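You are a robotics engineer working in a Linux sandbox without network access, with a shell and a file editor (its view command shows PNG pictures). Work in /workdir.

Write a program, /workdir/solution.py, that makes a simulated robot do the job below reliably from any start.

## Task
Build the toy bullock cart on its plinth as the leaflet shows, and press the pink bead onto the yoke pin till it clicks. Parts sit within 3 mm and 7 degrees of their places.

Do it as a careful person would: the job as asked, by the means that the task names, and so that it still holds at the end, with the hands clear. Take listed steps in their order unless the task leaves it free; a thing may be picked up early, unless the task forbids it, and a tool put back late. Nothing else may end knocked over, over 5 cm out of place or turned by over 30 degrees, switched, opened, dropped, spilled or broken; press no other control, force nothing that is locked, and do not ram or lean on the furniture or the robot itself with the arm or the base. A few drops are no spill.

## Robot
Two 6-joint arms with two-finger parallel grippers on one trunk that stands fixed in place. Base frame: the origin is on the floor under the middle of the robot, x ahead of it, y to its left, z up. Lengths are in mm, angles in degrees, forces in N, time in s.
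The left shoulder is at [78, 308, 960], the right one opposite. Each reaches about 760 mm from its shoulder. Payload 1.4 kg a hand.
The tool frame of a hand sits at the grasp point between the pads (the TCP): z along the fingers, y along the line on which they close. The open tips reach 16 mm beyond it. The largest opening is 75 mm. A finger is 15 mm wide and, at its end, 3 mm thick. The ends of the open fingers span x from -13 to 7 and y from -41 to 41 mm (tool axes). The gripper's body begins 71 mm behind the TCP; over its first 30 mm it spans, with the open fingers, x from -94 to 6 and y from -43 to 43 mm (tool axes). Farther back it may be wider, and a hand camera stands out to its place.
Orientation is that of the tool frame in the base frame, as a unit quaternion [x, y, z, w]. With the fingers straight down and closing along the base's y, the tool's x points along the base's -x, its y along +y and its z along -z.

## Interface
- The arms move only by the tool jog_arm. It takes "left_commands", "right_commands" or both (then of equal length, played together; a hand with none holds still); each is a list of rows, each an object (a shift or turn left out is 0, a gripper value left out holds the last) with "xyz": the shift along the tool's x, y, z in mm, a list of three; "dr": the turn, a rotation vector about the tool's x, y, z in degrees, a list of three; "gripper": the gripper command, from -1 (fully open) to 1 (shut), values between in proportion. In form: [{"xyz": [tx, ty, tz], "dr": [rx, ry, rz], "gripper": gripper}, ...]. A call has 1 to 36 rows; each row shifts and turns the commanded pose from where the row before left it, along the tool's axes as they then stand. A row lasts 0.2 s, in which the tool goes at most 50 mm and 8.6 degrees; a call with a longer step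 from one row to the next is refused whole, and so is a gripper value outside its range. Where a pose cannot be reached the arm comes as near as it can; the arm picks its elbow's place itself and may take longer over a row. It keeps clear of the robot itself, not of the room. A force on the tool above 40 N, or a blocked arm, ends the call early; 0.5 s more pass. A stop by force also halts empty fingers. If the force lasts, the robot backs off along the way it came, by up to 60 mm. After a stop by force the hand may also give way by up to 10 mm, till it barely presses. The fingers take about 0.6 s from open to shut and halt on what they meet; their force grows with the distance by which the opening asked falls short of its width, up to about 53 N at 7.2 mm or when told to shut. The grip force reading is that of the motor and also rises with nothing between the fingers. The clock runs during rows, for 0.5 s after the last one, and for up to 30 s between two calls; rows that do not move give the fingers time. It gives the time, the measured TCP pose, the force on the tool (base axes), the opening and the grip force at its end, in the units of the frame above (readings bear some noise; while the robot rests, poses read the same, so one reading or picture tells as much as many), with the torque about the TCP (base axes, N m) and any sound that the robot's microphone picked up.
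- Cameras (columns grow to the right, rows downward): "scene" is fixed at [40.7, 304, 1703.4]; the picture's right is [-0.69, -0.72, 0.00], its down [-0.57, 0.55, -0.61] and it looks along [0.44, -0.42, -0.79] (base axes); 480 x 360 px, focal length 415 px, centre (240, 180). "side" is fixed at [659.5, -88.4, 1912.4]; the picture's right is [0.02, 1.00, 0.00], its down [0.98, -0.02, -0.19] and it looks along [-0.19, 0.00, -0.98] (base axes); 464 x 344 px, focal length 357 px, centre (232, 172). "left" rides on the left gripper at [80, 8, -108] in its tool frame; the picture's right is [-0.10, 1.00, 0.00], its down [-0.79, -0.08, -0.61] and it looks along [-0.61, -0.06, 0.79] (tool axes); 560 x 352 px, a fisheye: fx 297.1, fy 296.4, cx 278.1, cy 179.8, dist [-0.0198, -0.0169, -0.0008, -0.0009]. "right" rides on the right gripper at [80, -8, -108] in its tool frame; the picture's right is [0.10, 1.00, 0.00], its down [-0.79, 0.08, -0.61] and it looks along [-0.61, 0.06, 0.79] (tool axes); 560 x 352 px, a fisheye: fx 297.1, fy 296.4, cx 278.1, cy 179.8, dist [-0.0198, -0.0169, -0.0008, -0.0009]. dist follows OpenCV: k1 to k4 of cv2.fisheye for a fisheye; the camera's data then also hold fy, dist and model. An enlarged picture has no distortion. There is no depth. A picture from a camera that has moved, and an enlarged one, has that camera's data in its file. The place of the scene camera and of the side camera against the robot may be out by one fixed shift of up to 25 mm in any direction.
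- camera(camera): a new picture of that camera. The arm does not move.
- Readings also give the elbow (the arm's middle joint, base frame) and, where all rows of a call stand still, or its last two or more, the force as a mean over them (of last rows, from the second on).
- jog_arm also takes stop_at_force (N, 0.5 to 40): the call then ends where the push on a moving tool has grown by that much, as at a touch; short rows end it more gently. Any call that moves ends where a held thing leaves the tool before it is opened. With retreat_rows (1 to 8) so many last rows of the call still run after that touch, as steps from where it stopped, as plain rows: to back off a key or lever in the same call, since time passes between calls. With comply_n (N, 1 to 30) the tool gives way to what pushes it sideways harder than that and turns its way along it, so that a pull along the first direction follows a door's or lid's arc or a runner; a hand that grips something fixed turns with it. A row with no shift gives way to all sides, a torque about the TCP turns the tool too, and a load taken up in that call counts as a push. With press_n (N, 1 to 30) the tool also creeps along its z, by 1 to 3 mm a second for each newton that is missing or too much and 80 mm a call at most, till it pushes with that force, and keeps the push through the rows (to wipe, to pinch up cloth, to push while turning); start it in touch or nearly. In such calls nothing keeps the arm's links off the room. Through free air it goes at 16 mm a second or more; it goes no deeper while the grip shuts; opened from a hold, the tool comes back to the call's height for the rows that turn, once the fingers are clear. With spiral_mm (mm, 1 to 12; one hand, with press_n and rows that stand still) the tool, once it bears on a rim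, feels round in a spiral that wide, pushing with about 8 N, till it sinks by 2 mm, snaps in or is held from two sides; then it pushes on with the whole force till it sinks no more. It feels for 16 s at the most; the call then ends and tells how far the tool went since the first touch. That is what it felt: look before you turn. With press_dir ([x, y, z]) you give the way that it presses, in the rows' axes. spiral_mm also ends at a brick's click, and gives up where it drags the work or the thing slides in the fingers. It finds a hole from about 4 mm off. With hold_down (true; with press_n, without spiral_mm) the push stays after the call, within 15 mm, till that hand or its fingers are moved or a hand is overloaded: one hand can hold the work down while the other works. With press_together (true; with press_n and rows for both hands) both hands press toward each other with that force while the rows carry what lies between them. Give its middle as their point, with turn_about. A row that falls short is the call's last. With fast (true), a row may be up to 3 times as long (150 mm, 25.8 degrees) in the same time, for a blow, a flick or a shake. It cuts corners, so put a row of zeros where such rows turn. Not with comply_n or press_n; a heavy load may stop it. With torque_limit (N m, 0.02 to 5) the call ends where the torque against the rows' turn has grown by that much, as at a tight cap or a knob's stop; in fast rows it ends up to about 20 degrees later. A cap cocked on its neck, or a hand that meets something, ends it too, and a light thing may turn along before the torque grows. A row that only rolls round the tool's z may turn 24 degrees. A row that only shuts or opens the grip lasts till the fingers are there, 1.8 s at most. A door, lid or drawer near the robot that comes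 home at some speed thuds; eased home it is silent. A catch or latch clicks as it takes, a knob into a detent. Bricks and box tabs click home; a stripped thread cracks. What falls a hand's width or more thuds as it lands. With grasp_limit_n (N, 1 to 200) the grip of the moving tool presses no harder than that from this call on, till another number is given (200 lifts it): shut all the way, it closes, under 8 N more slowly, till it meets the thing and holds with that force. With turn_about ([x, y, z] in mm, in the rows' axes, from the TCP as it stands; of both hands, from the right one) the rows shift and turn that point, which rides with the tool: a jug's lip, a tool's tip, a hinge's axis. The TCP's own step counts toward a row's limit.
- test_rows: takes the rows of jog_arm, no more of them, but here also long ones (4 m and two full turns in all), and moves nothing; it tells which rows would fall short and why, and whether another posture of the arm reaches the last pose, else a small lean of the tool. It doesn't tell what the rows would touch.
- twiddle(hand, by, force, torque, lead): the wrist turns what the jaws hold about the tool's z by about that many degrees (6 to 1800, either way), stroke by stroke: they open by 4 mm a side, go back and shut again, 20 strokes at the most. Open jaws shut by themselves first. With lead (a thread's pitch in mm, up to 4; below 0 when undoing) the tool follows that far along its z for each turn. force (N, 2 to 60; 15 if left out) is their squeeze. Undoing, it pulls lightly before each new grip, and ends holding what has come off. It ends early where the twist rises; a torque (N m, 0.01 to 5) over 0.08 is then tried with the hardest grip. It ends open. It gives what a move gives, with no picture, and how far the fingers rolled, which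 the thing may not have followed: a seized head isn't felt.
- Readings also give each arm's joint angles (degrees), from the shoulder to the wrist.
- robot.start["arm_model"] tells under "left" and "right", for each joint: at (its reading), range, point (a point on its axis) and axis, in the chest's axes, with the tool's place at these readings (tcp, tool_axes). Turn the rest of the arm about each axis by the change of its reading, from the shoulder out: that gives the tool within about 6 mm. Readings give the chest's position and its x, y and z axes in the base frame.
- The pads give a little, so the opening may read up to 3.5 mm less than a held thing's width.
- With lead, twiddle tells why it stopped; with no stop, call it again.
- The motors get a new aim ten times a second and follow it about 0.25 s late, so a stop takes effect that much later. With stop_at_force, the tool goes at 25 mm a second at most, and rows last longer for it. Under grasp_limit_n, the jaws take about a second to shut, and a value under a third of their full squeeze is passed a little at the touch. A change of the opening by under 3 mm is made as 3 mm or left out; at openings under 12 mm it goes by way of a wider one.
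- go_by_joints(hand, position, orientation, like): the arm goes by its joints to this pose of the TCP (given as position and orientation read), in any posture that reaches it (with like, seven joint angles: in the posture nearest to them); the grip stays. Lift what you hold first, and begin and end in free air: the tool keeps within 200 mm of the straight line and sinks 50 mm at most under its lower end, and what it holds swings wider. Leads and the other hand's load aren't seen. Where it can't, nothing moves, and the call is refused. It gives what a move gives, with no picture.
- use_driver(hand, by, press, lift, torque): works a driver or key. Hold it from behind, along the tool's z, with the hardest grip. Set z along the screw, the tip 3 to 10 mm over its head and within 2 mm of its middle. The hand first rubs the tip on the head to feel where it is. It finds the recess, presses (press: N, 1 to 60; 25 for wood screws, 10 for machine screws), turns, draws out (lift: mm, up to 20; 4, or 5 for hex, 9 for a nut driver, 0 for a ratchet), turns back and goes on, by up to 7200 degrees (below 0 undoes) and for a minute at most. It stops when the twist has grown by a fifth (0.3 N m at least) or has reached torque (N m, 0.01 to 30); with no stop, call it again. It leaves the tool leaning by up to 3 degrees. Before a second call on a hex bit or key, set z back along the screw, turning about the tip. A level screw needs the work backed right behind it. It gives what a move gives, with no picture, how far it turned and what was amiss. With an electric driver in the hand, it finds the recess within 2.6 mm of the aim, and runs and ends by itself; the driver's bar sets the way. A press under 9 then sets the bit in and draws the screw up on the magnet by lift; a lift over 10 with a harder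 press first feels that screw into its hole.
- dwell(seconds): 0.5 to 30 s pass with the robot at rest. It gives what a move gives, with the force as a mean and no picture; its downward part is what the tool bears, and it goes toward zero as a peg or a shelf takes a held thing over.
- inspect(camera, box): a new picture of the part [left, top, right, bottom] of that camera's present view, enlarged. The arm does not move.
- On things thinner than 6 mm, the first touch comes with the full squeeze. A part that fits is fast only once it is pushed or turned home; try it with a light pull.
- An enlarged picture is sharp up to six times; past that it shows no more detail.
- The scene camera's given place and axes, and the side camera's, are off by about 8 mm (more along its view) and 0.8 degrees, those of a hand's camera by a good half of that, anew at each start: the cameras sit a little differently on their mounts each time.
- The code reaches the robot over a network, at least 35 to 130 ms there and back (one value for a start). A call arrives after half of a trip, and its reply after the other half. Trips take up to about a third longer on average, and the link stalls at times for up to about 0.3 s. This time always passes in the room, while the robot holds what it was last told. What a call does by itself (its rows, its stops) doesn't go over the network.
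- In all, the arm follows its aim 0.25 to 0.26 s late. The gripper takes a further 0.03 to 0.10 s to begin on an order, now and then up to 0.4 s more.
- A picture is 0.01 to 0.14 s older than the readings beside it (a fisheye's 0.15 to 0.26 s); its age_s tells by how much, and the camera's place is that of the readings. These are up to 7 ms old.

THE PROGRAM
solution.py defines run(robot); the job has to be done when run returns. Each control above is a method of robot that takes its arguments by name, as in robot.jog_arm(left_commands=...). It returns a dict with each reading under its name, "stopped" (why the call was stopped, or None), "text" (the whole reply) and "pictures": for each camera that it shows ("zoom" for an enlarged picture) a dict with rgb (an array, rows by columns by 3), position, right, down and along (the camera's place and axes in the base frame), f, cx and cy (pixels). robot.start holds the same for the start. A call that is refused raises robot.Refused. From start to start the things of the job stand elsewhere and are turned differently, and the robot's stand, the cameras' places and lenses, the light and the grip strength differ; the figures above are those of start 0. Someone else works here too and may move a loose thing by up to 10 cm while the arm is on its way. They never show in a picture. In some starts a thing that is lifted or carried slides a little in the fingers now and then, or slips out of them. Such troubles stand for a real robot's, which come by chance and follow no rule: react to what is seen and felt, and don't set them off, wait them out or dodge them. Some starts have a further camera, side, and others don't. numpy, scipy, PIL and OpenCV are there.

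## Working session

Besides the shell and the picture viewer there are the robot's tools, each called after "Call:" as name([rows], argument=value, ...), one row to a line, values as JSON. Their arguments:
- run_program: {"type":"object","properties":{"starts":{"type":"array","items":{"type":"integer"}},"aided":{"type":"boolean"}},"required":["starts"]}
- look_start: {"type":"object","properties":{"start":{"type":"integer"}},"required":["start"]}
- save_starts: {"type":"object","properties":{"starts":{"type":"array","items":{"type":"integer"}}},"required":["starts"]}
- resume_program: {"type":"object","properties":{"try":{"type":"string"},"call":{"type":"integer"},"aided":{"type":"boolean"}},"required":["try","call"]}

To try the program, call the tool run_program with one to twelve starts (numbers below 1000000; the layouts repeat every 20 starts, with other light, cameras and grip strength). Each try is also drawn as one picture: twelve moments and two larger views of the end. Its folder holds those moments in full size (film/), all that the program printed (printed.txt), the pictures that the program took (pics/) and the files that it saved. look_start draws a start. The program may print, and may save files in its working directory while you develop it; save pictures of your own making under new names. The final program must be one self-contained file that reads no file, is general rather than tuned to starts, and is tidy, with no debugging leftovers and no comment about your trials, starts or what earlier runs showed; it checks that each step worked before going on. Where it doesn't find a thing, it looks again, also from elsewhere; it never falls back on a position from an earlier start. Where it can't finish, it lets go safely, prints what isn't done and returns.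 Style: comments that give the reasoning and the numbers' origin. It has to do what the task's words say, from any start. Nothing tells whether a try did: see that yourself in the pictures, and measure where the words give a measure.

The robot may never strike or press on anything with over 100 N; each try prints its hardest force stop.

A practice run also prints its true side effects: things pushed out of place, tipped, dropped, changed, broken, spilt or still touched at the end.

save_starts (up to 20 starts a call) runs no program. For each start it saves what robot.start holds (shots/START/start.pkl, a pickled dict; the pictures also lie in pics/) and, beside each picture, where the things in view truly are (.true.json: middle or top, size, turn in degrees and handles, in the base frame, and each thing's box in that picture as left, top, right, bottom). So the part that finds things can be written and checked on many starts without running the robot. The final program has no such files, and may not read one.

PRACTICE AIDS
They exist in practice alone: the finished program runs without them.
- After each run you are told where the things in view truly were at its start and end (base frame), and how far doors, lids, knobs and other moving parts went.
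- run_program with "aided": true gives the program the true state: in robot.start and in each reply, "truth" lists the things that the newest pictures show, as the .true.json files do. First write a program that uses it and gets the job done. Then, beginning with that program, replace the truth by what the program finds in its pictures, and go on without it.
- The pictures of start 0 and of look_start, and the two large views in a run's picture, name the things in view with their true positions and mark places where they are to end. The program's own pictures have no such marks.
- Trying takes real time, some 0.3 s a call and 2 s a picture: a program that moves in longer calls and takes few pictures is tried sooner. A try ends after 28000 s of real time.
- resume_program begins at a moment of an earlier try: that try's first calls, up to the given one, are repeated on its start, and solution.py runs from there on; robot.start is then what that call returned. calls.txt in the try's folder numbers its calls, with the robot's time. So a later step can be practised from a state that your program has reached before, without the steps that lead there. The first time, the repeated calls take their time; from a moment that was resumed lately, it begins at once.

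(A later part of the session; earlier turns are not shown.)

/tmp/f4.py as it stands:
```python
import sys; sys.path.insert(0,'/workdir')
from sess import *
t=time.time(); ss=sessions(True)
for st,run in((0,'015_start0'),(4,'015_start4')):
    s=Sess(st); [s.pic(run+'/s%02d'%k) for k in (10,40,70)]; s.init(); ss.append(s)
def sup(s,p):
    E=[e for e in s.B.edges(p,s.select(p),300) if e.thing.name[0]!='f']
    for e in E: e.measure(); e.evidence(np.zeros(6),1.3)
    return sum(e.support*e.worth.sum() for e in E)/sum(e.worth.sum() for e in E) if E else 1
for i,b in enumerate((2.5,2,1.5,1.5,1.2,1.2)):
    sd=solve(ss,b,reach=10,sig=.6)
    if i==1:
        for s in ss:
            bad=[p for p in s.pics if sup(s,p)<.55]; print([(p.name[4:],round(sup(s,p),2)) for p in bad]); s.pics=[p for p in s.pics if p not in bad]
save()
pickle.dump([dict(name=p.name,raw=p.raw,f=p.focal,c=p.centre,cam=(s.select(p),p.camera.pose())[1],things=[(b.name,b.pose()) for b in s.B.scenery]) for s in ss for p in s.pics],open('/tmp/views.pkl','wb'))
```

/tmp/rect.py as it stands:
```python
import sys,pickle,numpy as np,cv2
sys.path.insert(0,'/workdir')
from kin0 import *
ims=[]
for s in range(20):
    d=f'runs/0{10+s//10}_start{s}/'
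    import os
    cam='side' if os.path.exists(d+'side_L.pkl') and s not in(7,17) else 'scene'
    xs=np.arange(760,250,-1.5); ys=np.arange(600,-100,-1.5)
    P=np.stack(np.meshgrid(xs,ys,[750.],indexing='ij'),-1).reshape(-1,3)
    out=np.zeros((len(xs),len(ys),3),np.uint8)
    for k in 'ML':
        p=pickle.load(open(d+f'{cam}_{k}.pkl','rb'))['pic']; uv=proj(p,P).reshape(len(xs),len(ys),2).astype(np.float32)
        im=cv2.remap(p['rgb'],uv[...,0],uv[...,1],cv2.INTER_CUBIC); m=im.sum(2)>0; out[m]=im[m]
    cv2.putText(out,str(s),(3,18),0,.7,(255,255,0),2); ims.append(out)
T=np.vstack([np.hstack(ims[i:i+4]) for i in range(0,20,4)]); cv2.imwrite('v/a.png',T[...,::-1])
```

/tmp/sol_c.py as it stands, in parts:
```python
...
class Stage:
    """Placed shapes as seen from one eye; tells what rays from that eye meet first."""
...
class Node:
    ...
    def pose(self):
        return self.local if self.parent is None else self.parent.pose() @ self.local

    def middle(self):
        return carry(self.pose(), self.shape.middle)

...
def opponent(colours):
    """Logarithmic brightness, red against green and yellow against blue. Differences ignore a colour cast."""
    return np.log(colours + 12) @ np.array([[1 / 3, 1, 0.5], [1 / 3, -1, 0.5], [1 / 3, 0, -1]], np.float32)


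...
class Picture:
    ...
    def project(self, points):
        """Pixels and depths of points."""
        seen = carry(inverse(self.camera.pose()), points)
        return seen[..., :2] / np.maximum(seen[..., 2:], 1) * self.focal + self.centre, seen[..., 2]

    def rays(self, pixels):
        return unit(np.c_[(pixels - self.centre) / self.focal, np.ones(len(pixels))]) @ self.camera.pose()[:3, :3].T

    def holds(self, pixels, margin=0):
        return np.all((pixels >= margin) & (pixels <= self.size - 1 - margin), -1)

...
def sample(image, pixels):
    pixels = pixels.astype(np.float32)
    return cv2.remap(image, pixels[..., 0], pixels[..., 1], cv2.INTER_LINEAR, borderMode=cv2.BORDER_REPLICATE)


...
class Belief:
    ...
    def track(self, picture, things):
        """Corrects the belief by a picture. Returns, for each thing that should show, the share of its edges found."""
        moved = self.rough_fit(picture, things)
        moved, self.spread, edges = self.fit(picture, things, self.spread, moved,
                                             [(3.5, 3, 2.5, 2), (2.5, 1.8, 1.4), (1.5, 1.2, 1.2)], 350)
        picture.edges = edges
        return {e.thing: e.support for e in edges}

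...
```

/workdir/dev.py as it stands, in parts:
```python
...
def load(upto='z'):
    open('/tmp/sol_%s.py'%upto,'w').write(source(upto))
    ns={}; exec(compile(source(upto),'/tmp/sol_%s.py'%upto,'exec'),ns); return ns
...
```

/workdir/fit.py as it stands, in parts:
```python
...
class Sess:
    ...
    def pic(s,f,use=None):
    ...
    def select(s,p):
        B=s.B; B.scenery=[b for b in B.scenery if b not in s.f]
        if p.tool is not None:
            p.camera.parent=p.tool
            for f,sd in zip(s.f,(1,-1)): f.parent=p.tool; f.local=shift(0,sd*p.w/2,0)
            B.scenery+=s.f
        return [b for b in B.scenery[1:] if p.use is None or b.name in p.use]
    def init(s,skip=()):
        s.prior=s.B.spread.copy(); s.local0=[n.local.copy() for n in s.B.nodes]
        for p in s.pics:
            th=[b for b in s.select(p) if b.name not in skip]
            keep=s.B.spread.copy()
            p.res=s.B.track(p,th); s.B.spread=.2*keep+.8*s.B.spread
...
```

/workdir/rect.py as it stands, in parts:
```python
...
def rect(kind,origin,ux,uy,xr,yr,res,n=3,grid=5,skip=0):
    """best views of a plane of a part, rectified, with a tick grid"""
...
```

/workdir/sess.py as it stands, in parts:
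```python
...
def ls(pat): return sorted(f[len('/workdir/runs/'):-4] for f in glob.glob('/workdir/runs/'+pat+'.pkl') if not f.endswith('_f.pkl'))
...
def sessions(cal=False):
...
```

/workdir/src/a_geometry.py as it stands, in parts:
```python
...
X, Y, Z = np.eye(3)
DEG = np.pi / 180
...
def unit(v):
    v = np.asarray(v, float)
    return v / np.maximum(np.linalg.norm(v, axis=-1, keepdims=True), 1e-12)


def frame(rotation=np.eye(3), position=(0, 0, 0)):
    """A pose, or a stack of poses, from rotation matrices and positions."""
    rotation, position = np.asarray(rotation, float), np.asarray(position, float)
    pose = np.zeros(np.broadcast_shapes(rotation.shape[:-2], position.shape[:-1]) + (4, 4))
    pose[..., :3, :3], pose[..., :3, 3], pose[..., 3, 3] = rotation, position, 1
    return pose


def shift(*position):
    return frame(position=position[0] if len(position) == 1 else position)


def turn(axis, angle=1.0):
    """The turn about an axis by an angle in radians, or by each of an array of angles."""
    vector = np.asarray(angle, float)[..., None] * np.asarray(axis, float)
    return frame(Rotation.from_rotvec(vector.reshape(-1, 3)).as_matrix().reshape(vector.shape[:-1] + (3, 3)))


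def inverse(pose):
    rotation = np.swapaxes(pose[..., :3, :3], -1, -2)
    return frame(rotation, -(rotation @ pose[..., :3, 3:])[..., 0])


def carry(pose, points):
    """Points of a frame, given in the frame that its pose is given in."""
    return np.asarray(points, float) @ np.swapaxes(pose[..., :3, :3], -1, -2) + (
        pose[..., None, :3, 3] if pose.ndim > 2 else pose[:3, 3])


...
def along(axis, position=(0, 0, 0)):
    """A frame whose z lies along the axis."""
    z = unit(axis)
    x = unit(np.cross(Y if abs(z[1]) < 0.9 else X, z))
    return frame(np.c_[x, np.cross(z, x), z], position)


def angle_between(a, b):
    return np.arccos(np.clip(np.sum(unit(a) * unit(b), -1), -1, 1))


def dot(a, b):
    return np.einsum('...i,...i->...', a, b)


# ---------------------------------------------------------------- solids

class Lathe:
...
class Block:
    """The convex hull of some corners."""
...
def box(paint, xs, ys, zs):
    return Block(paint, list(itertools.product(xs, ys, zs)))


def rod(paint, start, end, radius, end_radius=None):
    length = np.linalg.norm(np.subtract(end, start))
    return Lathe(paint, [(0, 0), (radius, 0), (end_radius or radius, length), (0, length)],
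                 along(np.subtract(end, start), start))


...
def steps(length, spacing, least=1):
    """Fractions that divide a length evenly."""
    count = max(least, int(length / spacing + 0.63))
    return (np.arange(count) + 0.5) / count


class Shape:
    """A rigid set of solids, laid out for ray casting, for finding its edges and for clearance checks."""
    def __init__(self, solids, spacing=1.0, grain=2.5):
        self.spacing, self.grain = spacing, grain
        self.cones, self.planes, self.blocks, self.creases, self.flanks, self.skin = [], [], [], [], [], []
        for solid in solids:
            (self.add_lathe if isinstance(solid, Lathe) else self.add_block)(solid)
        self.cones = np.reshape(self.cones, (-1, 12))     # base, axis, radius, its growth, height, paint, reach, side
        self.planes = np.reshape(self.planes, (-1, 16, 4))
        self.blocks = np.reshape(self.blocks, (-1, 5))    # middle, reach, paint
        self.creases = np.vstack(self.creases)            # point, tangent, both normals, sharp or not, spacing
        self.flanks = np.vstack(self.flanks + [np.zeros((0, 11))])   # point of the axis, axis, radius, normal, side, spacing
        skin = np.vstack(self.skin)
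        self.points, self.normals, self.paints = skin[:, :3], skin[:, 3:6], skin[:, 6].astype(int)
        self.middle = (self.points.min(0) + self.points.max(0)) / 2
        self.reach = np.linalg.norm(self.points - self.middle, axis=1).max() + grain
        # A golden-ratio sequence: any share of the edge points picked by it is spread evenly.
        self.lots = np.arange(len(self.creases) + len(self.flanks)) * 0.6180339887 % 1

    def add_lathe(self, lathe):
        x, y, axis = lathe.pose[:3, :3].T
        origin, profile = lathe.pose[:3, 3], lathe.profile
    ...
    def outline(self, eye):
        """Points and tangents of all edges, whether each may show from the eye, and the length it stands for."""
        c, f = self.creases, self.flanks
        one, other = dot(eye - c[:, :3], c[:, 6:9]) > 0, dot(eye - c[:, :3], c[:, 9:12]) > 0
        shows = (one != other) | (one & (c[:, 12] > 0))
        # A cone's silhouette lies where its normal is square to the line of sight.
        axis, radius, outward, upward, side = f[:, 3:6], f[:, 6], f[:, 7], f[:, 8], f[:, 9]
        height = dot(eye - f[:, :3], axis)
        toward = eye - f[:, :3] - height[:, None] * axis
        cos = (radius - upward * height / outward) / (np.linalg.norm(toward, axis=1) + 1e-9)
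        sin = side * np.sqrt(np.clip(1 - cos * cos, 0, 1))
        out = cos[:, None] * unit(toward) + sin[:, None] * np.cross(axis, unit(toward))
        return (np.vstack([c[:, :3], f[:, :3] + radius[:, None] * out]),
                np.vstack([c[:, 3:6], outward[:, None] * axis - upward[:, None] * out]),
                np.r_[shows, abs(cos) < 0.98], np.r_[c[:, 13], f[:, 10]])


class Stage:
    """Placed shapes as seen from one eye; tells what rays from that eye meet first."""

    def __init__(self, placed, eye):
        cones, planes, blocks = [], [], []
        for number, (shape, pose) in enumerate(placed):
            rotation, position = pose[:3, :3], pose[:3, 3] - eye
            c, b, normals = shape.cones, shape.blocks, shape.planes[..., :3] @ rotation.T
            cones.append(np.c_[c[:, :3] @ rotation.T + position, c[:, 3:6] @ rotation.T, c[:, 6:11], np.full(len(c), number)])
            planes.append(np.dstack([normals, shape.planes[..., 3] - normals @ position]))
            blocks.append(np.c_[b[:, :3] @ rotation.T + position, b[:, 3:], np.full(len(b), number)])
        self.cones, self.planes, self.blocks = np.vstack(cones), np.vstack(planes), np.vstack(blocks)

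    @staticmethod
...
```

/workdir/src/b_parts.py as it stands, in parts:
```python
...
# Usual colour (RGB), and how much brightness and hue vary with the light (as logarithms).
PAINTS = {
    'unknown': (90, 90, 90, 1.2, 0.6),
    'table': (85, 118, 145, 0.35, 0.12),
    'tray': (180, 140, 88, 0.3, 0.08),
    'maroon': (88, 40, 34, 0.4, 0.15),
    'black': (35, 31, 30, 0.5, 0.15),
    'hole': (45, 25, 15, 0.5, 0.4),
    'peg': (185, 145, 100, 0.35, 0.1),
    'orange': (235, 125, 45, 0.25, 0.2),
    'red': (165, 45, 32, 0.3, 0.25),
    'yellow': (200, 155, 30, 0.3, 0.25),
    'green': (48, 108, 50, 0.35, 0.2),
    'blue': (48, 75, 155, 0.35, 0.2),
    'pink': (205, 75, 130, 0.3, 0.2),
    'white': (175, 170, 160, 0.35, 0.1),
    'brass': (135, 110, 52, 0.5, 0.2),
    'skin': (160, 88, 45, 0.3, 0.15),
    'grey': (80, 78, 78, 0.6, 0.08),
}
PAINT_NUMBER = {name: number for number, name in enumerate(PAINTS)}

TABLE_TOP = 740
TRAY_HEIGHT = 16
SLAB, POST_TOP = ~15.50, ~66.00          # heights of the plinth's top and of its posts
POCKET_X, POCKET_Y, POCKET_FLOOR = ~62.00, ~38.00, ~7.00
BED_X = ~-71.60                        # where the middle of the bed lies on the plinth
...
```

```bash
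cd /workdir && sed -i 's/~62.00, ~38.00, ~7.00/~62.00, ~38.00, ~5.50/' src/b_parts.py
cat > /tmp/p1.py <<'EOF'
import sys; sys.path.insert(0,'/workdir')
from sess import *
out=[]
def collect(s,p,tag):
    s.select(p); g=np.stack(np.meshgrid(np.arange(4,p.size[0]-4,2.),np.arange(4,p.size[1]-4,2.)),-1); sh=g.shape[:2]
    st=Stage([(b.shape,b.pose()) for b in s.B.scenery],p.camera.pose()[:3,3])
    H=[st.cast(p.rays(c)) for c in np.array_split(g.reshape(-1,2),20)]
    own,paint=[np.concatenate([h[k] for h in H]).reshape(sh) for k in(1,2)]
    d=np.concatenate([h[0] for h in H]); P=(p.camera.pose()[:3,3]+d[:,None]*p.rays(g.reshape(-1,2))).reshape(*sh,3)
    good=np.array([p.res.get(b,0)>.5 or i==0 for i,b in enumerate(s.B.scenery)]+[False])[own]
    good&=(own>0)|((P[...,0]>400)&(P[...,0]<700)&(abs(P[...,1])<480))
    key=(own*32+paint).astype(np.float32); k=np.ones((2,2),np.uint8); good&=cv2.erode(key,k)==cv2.dilate(key,k)
    c=opponent(sample(p.rgb,g)); rng=np.random.default_rng(0)
    out.append((s.start,tag,{k:rng.permutation(c[good&(paint==k)])[:400] for k in np.unique(paint[good])}))
for st in range(20):
    s=Sess(st); run='010' if st<10 else '011'
    for f in ls(f'{run}_start{st}/scene*')+ls(f'{run}_start{st}/side*'): s.pic(f)
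    s.init()
    print(st,[round(float(np.mean(list(p.res.values()) or [0])),2) for p in s.pics],flush=True)
    for p in s.pics: collect(s,p,p.hand)
for s in sessions():
    for p in s.pics:
        if hasattr(p,'res'): p.res=s.B.track(p,s.select(p)); collect(s,p,p.hand)
pickle.dump(out,open('/tmp/paints.pkl','wb'))
EOF
OMP_NUM_THREADS=1 OPENBLAS_NUM_THREADS=1 python /tmp/p1.py; cat > /tmp/p2.py <<'EOF'
import sys; sys.path.insert(0,'/workdir')
from dev import *
globals().update(load('c')); np.set_printoptions(suppress=True,precision=2,linewidth=200)
D=pickle.load(open('/tmp/paints.pkl','rb')); G={}
for st,tag,d in D:
    for k,v in d.items(): G.setdefault((st,tag),{}).setdefault(k,[]).append(v)
G={g:{k:np.vstack(v) for k,v in d.items()} for g,d in G.items()}
M=np.linalg.inv(np.array([[1 / 3, 1, 0.5], [1 / 3, -1, 0.5], [1 / 3, 0, -1]]))
cast={g:(np.median(d[1],0)+np.median(d[2],0))/2 for g,d in G.items() if 1 in d and 2 in d}
m=np.mean(list(cast.values()),0); print('cast sd',np.std(list(cast.values()),0),np.ptp(list(cast.values()),axis=0))
for k,name in enumerate(PAINTS):
    raw=[d[k] for g,d in G.items() if k in d and len(d[k])>8 and g in cast]; adj=[d[k]-cast[g]+m for g,d in G.items() if k in d and len(d[k])>8 and g in cast]
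    if not raw: continue
    med=np.array([np.median(v,0) for v in raw]); ma=np.array([np.median(v,0) for v in adj]); w=np.vstack([(v-np.median(v,0))[:200] for v in raw])
    sd=lambda v:(np.percentile(v,84,0)-np.percentile(v,16,0))/2
    print(name.ljust(7),len(raw),(np.exp(np.median(ma,0)@M)-12).round(),'between',med.std(0),'adj',ma.std(0),'within',sd(w),'corr %.2f'%np.corrcoef(w[:,1],w[:,2])[0,1])
EOF
python /tmp/p2.py
```

```text
0 [0.8, 0.72, 0.71, 0.79, 0.74, 0.74]
1 [0.79, 0.75, 0.75, 0.77, 0.71, 0.71]
2 [0.77, 0.71, 0.69, 0.69, 0.68, 0.67]
3 [0.76, 0.76, 0.73, 0.77, 0.73, 0.75]
4 [0.76, 0.73, 0.74, 0.74, 0.75, 0.76]
5 [0.81, 0.74, 0.71, 0.76, 0.73, 0.73]
6 [0.78, 0.77, 0.75, 0.64, 0.65, 0.67]
7 [0.8, 0.74, 0.73, 0.2, 0.15, 0.12]
8 [0.67, 0.67, 0.64, 0.67, 0.68, 0.65]
9 [0.74, 0.72, 0.71, 0.69, 0.7, 0.71]
10 [0.79, 0.78, 0.78, 0.69, 0.69, 0.67]
11 [0.81, 0.77, 0.77, 0.76, 0.72, 0.73]
12 [0.78, 0.78, 0.78, 0.74, 0.71, 0.69]
13 [0.74, 0.74, 0.71, 0.73, 0.72, 0.73]
14 [0.71, 0.7, 0.67, 0.7, 0.69, 0.71]
15 [0.74, 0.75, 0.76, 0.72, 0.73, 0.75]
16 [0.77, 0.75, 0.71, 0.53, 0.63, 0.68]
17 [0.77, 0.75, 0.75, 0.22, 0.17, 0.14]
18 [0.75, 0.76, 0.76, 0.71, 0.72, 0.71]
19 [0.82, 0.77, 0.77, 0.72, 0.72, 0.71]
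cast sd [0.14 0.03 0.04] [0.59 0.13 0.17]
table   44 [72. 87. 99.] between [0.19 0.04 0.05] adj [0.08 0.02 0.02] within [0.34 0.04 0.04] corr 0.85
tray    44 [154. 117.  79.] between [0.12 0.03 0.04] adj [0.08 0.02 0.02] within [0.21 0.04 0.05] corr 0.69
maroon  44 [81. 43. 34.] between [0.2  0.08 0.08] adj [0.16 0.07 0.06] within [0.18 0.07 0.06] corr 0.85
black   44 [28. 17. 14.] between [0.27 0.11 0.09] adj [0.23 0.1  0.07] within [0.38 0.13 0.12] corr 0.77
hole    13 [64. 28.  9.] between [0.36 0.4  0.37] adj [0.3  0.4  0.35] within [0.29 0.26 0.14] corr 0.33
peg     44 [146. 108.  73.] between [0.2  0.04 0.06] adj [0.2  0.03 0.04] within [0.3  0.07 0.09] corr 0.81
orange  44 [211. 112.  44.] between [0.15 0.08 0.14] adj [0.13 0.08 0.13] within [0.07 0.02 0.07] corr 0.81
red     44 [112.  41.  26.] between [0.19 0.16 0.08] adj [0.17 0.16 0.06] within [0.3  0.22 0.16] corr 0.71
yellow  44 [141. 101.  36.] between [0.23 0.06 0.15] adj [0.2  0.05 0.14] within [0.24 0.07 0.23] corr 0.47
green   44 [52. 85. 49.] between [0.18 0.07 0.05] adj [0.16 0.06 0.02] within [0.28 0.17 0.1 ] corr 0.54
blue    43 [ 53.  70. 115.] between [0.16 0.08 0.1 ] adj [0.12 0.07 0.09] within [0.2  0.11 0.12] corr 0.96
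pink    2 [168.  63.  97.] between [0.13 0.03 0.08] adj [0.01 0.   0.04] within [0.26 0.15 0.04] corr 0.10
white   30 [175. 162. 145.] between [0.14 0.04 0.06] adj [0.17 0.02 0.03] within [0.2  0.03 0.05] corr 0.78
brass   32 [84. 66. 38.] between [0.2  0.07 0.11] adj [0.16 0.06 0.11] within [0.3  0.12 0.23] corr 0.94
skin    1 [137.  84.  53.] between [0. 0. 0.] adj [0. 0. 0.] within [0.27 0.06 0.1 ] corr 0.92
grey    6 [60. 57. 56.] between [0.12 0.04 0.07] adj [0.18 0.02 0.02] within [0.44 0.04 0.04] corr 0.78
```

```bash
cd /workdir && python - <<'EOF'
import re
s=open('src/b_parts.py').read()
a=s.index("PAINTS = {"); b=s.index("PAINT_NUMBER")
s=s[:a]+"""PAINTS = {
    'unknown': (90, 90, 90, 1.2, 0.6),
    'table': (74, 94, 112, 0.4, 0.1),
    'tray': (160, 122, 80, 0.3, 0.09),
    'maroon': (84, 42, 34, 0.35, 0.15),
    'black': (30, 22, 20, 0.5, 0.17),
    'hole': (50, 26, 13, 0.5, 0.4),
    'peg': (165, 128, 86, 0.35, 0.11),
    'orange': (215, 113, 44, 0.25, 0.2),
    'red': (130, 42, 28, 0.35, 0.28),
    'yellow': (160, 118, 33, 0.35, 0.27),
    'green': (50, 92, 49, 0.35, 0.2),
    'blue': (48, 68, 128, 0.35, 0.2),
    'pink': (178, 64, 105, 0.35, 0.2),
    'white': (175, 165, 150, 0.3, 0.08),
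    'brass': (100, 80, 42, 0.5, 0.22),
    'skin': (145, 85, 50, 0.3, 0.15),
    'grey': (66, 63, 62, 0.6, 0.08),
}
"""+s[b:]
s+='''

def palm_shape():
    """The gripper's body, with the camera on its stalk and the motor that rolls it."""
    return Shape([box('grey', (-94, 6), (-50, 50), (-90, -71)), rod('grey', (-44, 0, -90), (-44, 0, -200), 29),
                  box('grey', (-20, 76), (-9, 9), (-124, -114))], 8, 8)


def table_shape():
    """The part of the table top that matters. The origin lies on its near edge."""
    return Shape([box('table', (0, 700), (-560, 560), (-1, 0)), box('peg', (-TABLE_RIM, 0), (-560, 560), (-1, 0))], 5, 40)


def leaflet_shape():
    """A board that leans back on a stand. The origin is the middle of its lower edge."""
    wide, back, high = ~210.00, ~130.00, ~270.00
    return Shape([Block('white', [(x + thick, y, z) for x, z in ((0, 0), (back, high)) for thick in (0, 3) for y in (-wide, wide)]),
                  box('white', (3, ~200.00), (-wide, wide), (0, 3))], 4, 8)
'''
s=s.replace("TABLE_TOP = 740\n","TABLE_TOP, TABLE_RIM = 740, 6\n")
open('src/b_parts.py','w').write(s)

s=open('src/a_geometry.py').read()
s=s.replace("""        self.lots = np.arange(len(self.creases) + len(self.flanks)) * 0.6180339887 % 1
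""","""        self.lots = np.arange(len(self.creases) + len(self.flanks)) * 0.6180339887 % 1
        self.extremes = self.points[np.unique(np.argmax(self.points @ SPREAD_OUT.T, 0))]
        self.faces = {}
""")
s=s.replace("""                np.r_[shows, abs(cos) < 0.98], np.r_[c[:, 13], f[:, 10]])
""","""                np.r_[shows, abs(cos) < 0.98], np.r_[c[:, 13], f[:, 10]])

    def face(self, way):
        \"\"\"What shows from afar in one of the SPREAD_OUT directions: 100 points, their paints and the area.\"\"\"
        if way not in self.faces:
            view = along(SPREAD_OUT[way], self.middle)
            flat, eye = carry(inverse(view), self.extremes), carry(view, 3000 * Z)
            low, size = flat.min(0)[:2], np.ptp(flat, axis=0)[:2]
            grid = low + size * np.c_[np.arange(500) * 0.6180339887 % 1, steps(500, 1)]
            rays = unit(carry(view, np.c_[grid, np.zeros(500)]) - eye)
            distance, owner, paint, _ = Stage([(self, np.eye(4))], eye).cast(rays)
            hits = np.flatnonzero(owner == 0) if owner.max() == 0 else np.zeros(1, int)
            some = hits[(steps(100, 1) * len(hits)).astype(int)]
            self.faces[way] = eye + distance[some, None] * rays[some], paint[some], size.prod() * len(hits) / 500
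        return self.faces[way]
""")
s=s.replace("""# ---------------------------------------------------------------- solids
""","""def spread_out(count):
    \"\"\"Directions spread evenly over the sphere.\"\"\"
    z, angle = np.linspace(-1, 1, count), np.arange(count) * np.pi * (3 - np.sqrt(5))
    return np.c_[np.sqrt(1 - z * z) * np.cos(angle), np.sqrt(1 - z * z) * np.sin(angle), z]


SPREAD_OUT = spread_out(200)


# ---------------------------------------------------------------- solids
""")
open('src/a_geometry.py','w').write(s)
EOF
cat > src/d_search.py <<'EOF'


# ---------------------------------------------------------------- finding a thing whose place is unknown

class Odds:
    """For each pixel and paint: the log odds that it shows this paint and not what is known to be there."""

    CELL = 4        # the known things are drawn with one ray for so many pixels each way

    def __init__(self, picture, known):
        self.picture, self.eye = picture, picture.camera.pose()[:3, 3]
        colours, chances = opponent(picture.rgb), []
        for usual, (light, hue) in zip(PAINT_COLOUR, PAINT_TABLE[:, 3:]):
            # Glare and shade change how strong a hue is far more than which hue it is.
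            way = unit(usual[1:]) if np.linalg.norm(usual[1:]) > 0.1 else X[:2]
            across = 0.04 + 0.2 * hue if np.linalg.norm(usual[1:]) > 0.1 else hue
            axes = np.array([[1 / light, 0, 0], [0, *way / hue], [0, -way[1] / across, way[0] / across]], np.float32)
            miss = (colours - usual) @ axes.T
            chances.append(1 / np.float32(light * hue * across) / (1 + dot(miss, miss) / 7) ** 5)
        self.chances = np.dstack(chances)
        count = -(-picture.size // self.CELL)
        cells = np.stack(np.meshgrid(*[np.arange(n) for n in count]), -1).reshape(-1, 2)
        self.rays = picture.rays((cells + 0.5) * self.CELL - 0.5).reshape(*count[::-1], 3)
        self.depth, self.paint = np.full(count[::-1], 1e5), np.zeros(count[::-1], int)
        self.add(known)

    def add(self, things):
        """Takes in more known things."""
        for thing in things:
            reach = np.arcsin(min(1, thing.shape.reach / np.linalg.norm(thing.middle() - self.eye)))
            cells = np.nonzero(angle_between(self.rays, thing.middle() - self.eye) < (reach if reach < 1.5 else np.pi))
            depth, _, paint, _ = Stage([(thing.shape, thing.pose())], self.eye).cast(self.rays[cells])
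            self.paint[cells] = np.where(depth < self.depth[cells], paint, self.paint[cells])
            self.depth[cells] = np.minimum(depth, self.depth[cells])
        shares = np.eye(len(PAINTS), dtype=np.float32)[self.paint]
        shares = np.minimum(1, 4 * cv2.GaussianBlur(shares, (0, 0), 0.8)) + 0.3 * np.isin(list(PAINTS), ('unknown', 'table'))
        shares = cv2.resize(shares, None, fx=self.CELL, fy=self.CELL)[:self.picture.size[1], :self.picture.size[0]]
        self.odds = np.clip(np.log(self.chances / (shares * self.chances).max(-1, keepdims=True)), -1.5, 3).astype(np.float32)
        self.blurred = {}

    def maps(self, blur):
        blur = 2.0 ** np.round(np.log2(max(blur, 0.5)))
        if blur not in self.blurred:
            self.blurred[blur] = cv2.blur(self.odds, (2 * int(1.3 * blur) + 1,) * 2)
        return self.blurred[blur]

    def seeds(self, shape, allowed, count):
        """Points on the rays through the likeliest patches of the shape's paints."""
        height = TABLE_TOP + 4 + np.ptp(shape.points, axis=0).min() / 2
        points = self.eye + self.rays * (height - self.eye[2]) / np.minimum(self.rays[..., 2:], -0.05)
        usable = allowed(points)
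        if not usable.any():
            return []
        shares = np.bincount(shape.paints, minlength=len(PAINTS)) / len(shape.paints)
        odds = cv2.resize(self.odds[..., shares > 0.08].max(-1), points.shape[1::-1], interpolation=cv2.INTER_AREA)
        scale = self.picture.focal / np.median(self.picture.project(points[usable])[1]) / self.CELL
        odds = np.where(usable, cv2.GaussianBlur(odds, (0, 0), max(0.5, 0.22 * shape.reach * scale)), -9)
        seeds = []
        while len(seeds) < count and odds.max() > 0.05:
            seeds.append(points[np.unravel_index(np.argmax(odds), odds.shape)])
            odds[np.linalg.norm(points - seeds[-1], axis=-1) < 0.8 * shape.reach + 6] = -9
        return seeds

    def score(self, shape, poses, blur):
        """The odds summed over the area (mm²) that the shape would cover in each pose; blur is in mm."""
        toward = carry(inverse(poses), self.eye[None])[:, 0] - shape.middle
        ways, which = np.unique(np.argmax(toward @ SPREAD_OUT.T, 1), return_inverse=True)
        points, paints, areas = (np.array(part)[which] for part in zip(*map(shape.face, ways)))
        points = carry(poses, points)
        pixels, depths = self.picture.project(points)
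        inside = self.picture.holds(pixels)
        column, row = np.moveaxis(np.where(inside[..., None], pixels + 0.5, 0).astype(int), -1, 0)
        shows = inside & (np.linalg.norm(points - self.eye, axis=-1) < self.depth[row // self.CELL, column // self.CELL] + 8)
        return areas * np.mean(shows * self.maps(blur * self.picture.focal / np.mean(depths))[row, column, paints], 1)

    def best_poses(self, shape, turns, seed, settle, count):
        """The best few distinct poses near a seed, among those turns and small changes of them, with their scores."""
        def placed(turns, middles):
            return settle(shift(middles) @ turns @ shift(-shape.middle))

        step, random = 0.16 * shape.reach + 0.8, np.random.default_rng(0)
        grid = np.array([(x, y, 0) for x in range(-3, 4) for y in range(-3, 4) if x * x + y * y < 11]) * step
        # Standing and lying poses differ in height; each is moved along the line of sight to the seed.
        heights = carry(placed(turns, seed), shape.middle[None])[:, 0, 2:]
        middles = self.eye + (seed - self.eye) * (heights - self.eye[2]) / (seed[2] - self.eye[2])
        poses = placed(turns[:, None], middles[:, None] + grid)
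        scores = self.score(shape, poses.reshape(-1, 4, 4), step / 2).reshape(len(turns), -1)
        poses = poses[np.arange(len(turns)), scores.argmax(1)][np.argsort(-scores.max(1))[:16]]
        for size in (0.6, 0.4, 0.25, 0.15):
            changes = random.normal(size=(len(poses), 24, 3)) * size * (np.arange(24) > 0)[:, None]
            tried = placed(turn(Z, 14 * DEG * changes[..., 2]) @ frame(poses[:, None, :3, :3]),
                           carry(poses, shape.middle[None]) + step * changes * (1, 1, 0))
            scores = self.score(shape, tried.reshape(-1, 4, 4), step * size / 2).reshape(len(poses), -1)
            poses = tried[np.arange(len(poses)), scores.argmax(1)]
        best = []
        for score, pose in sorted(zip(scores.max(1), poses), key=lambda one: -one[0]):
            if len(best) < count and all(np.linalg.norm(carry(pose, shape.extremes) - carry(other, shape.extremes), axis=1).mean()
                                         > 0.3 * shape.reach for _, other in best):
                best.append((score, pose))
        return best
EOF
```

```text
(no output)
```

```bash
cd /workdir && ls && wc src/*
```

```text
__pycache__
an1.py
cal.pkl
dev.py
fit.py
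kin0.py
pics
rect.py
runs
sess.py
shots
solution.py
src
start0
tile.py
v
  297  1833 14863 src/a_geometry.py
  199  1413 10513 src/b_parts.py
  312  2137 17219 src/c_sight.py
  100   748  6586 src/d_search.py
  908  6131 49181 total
```

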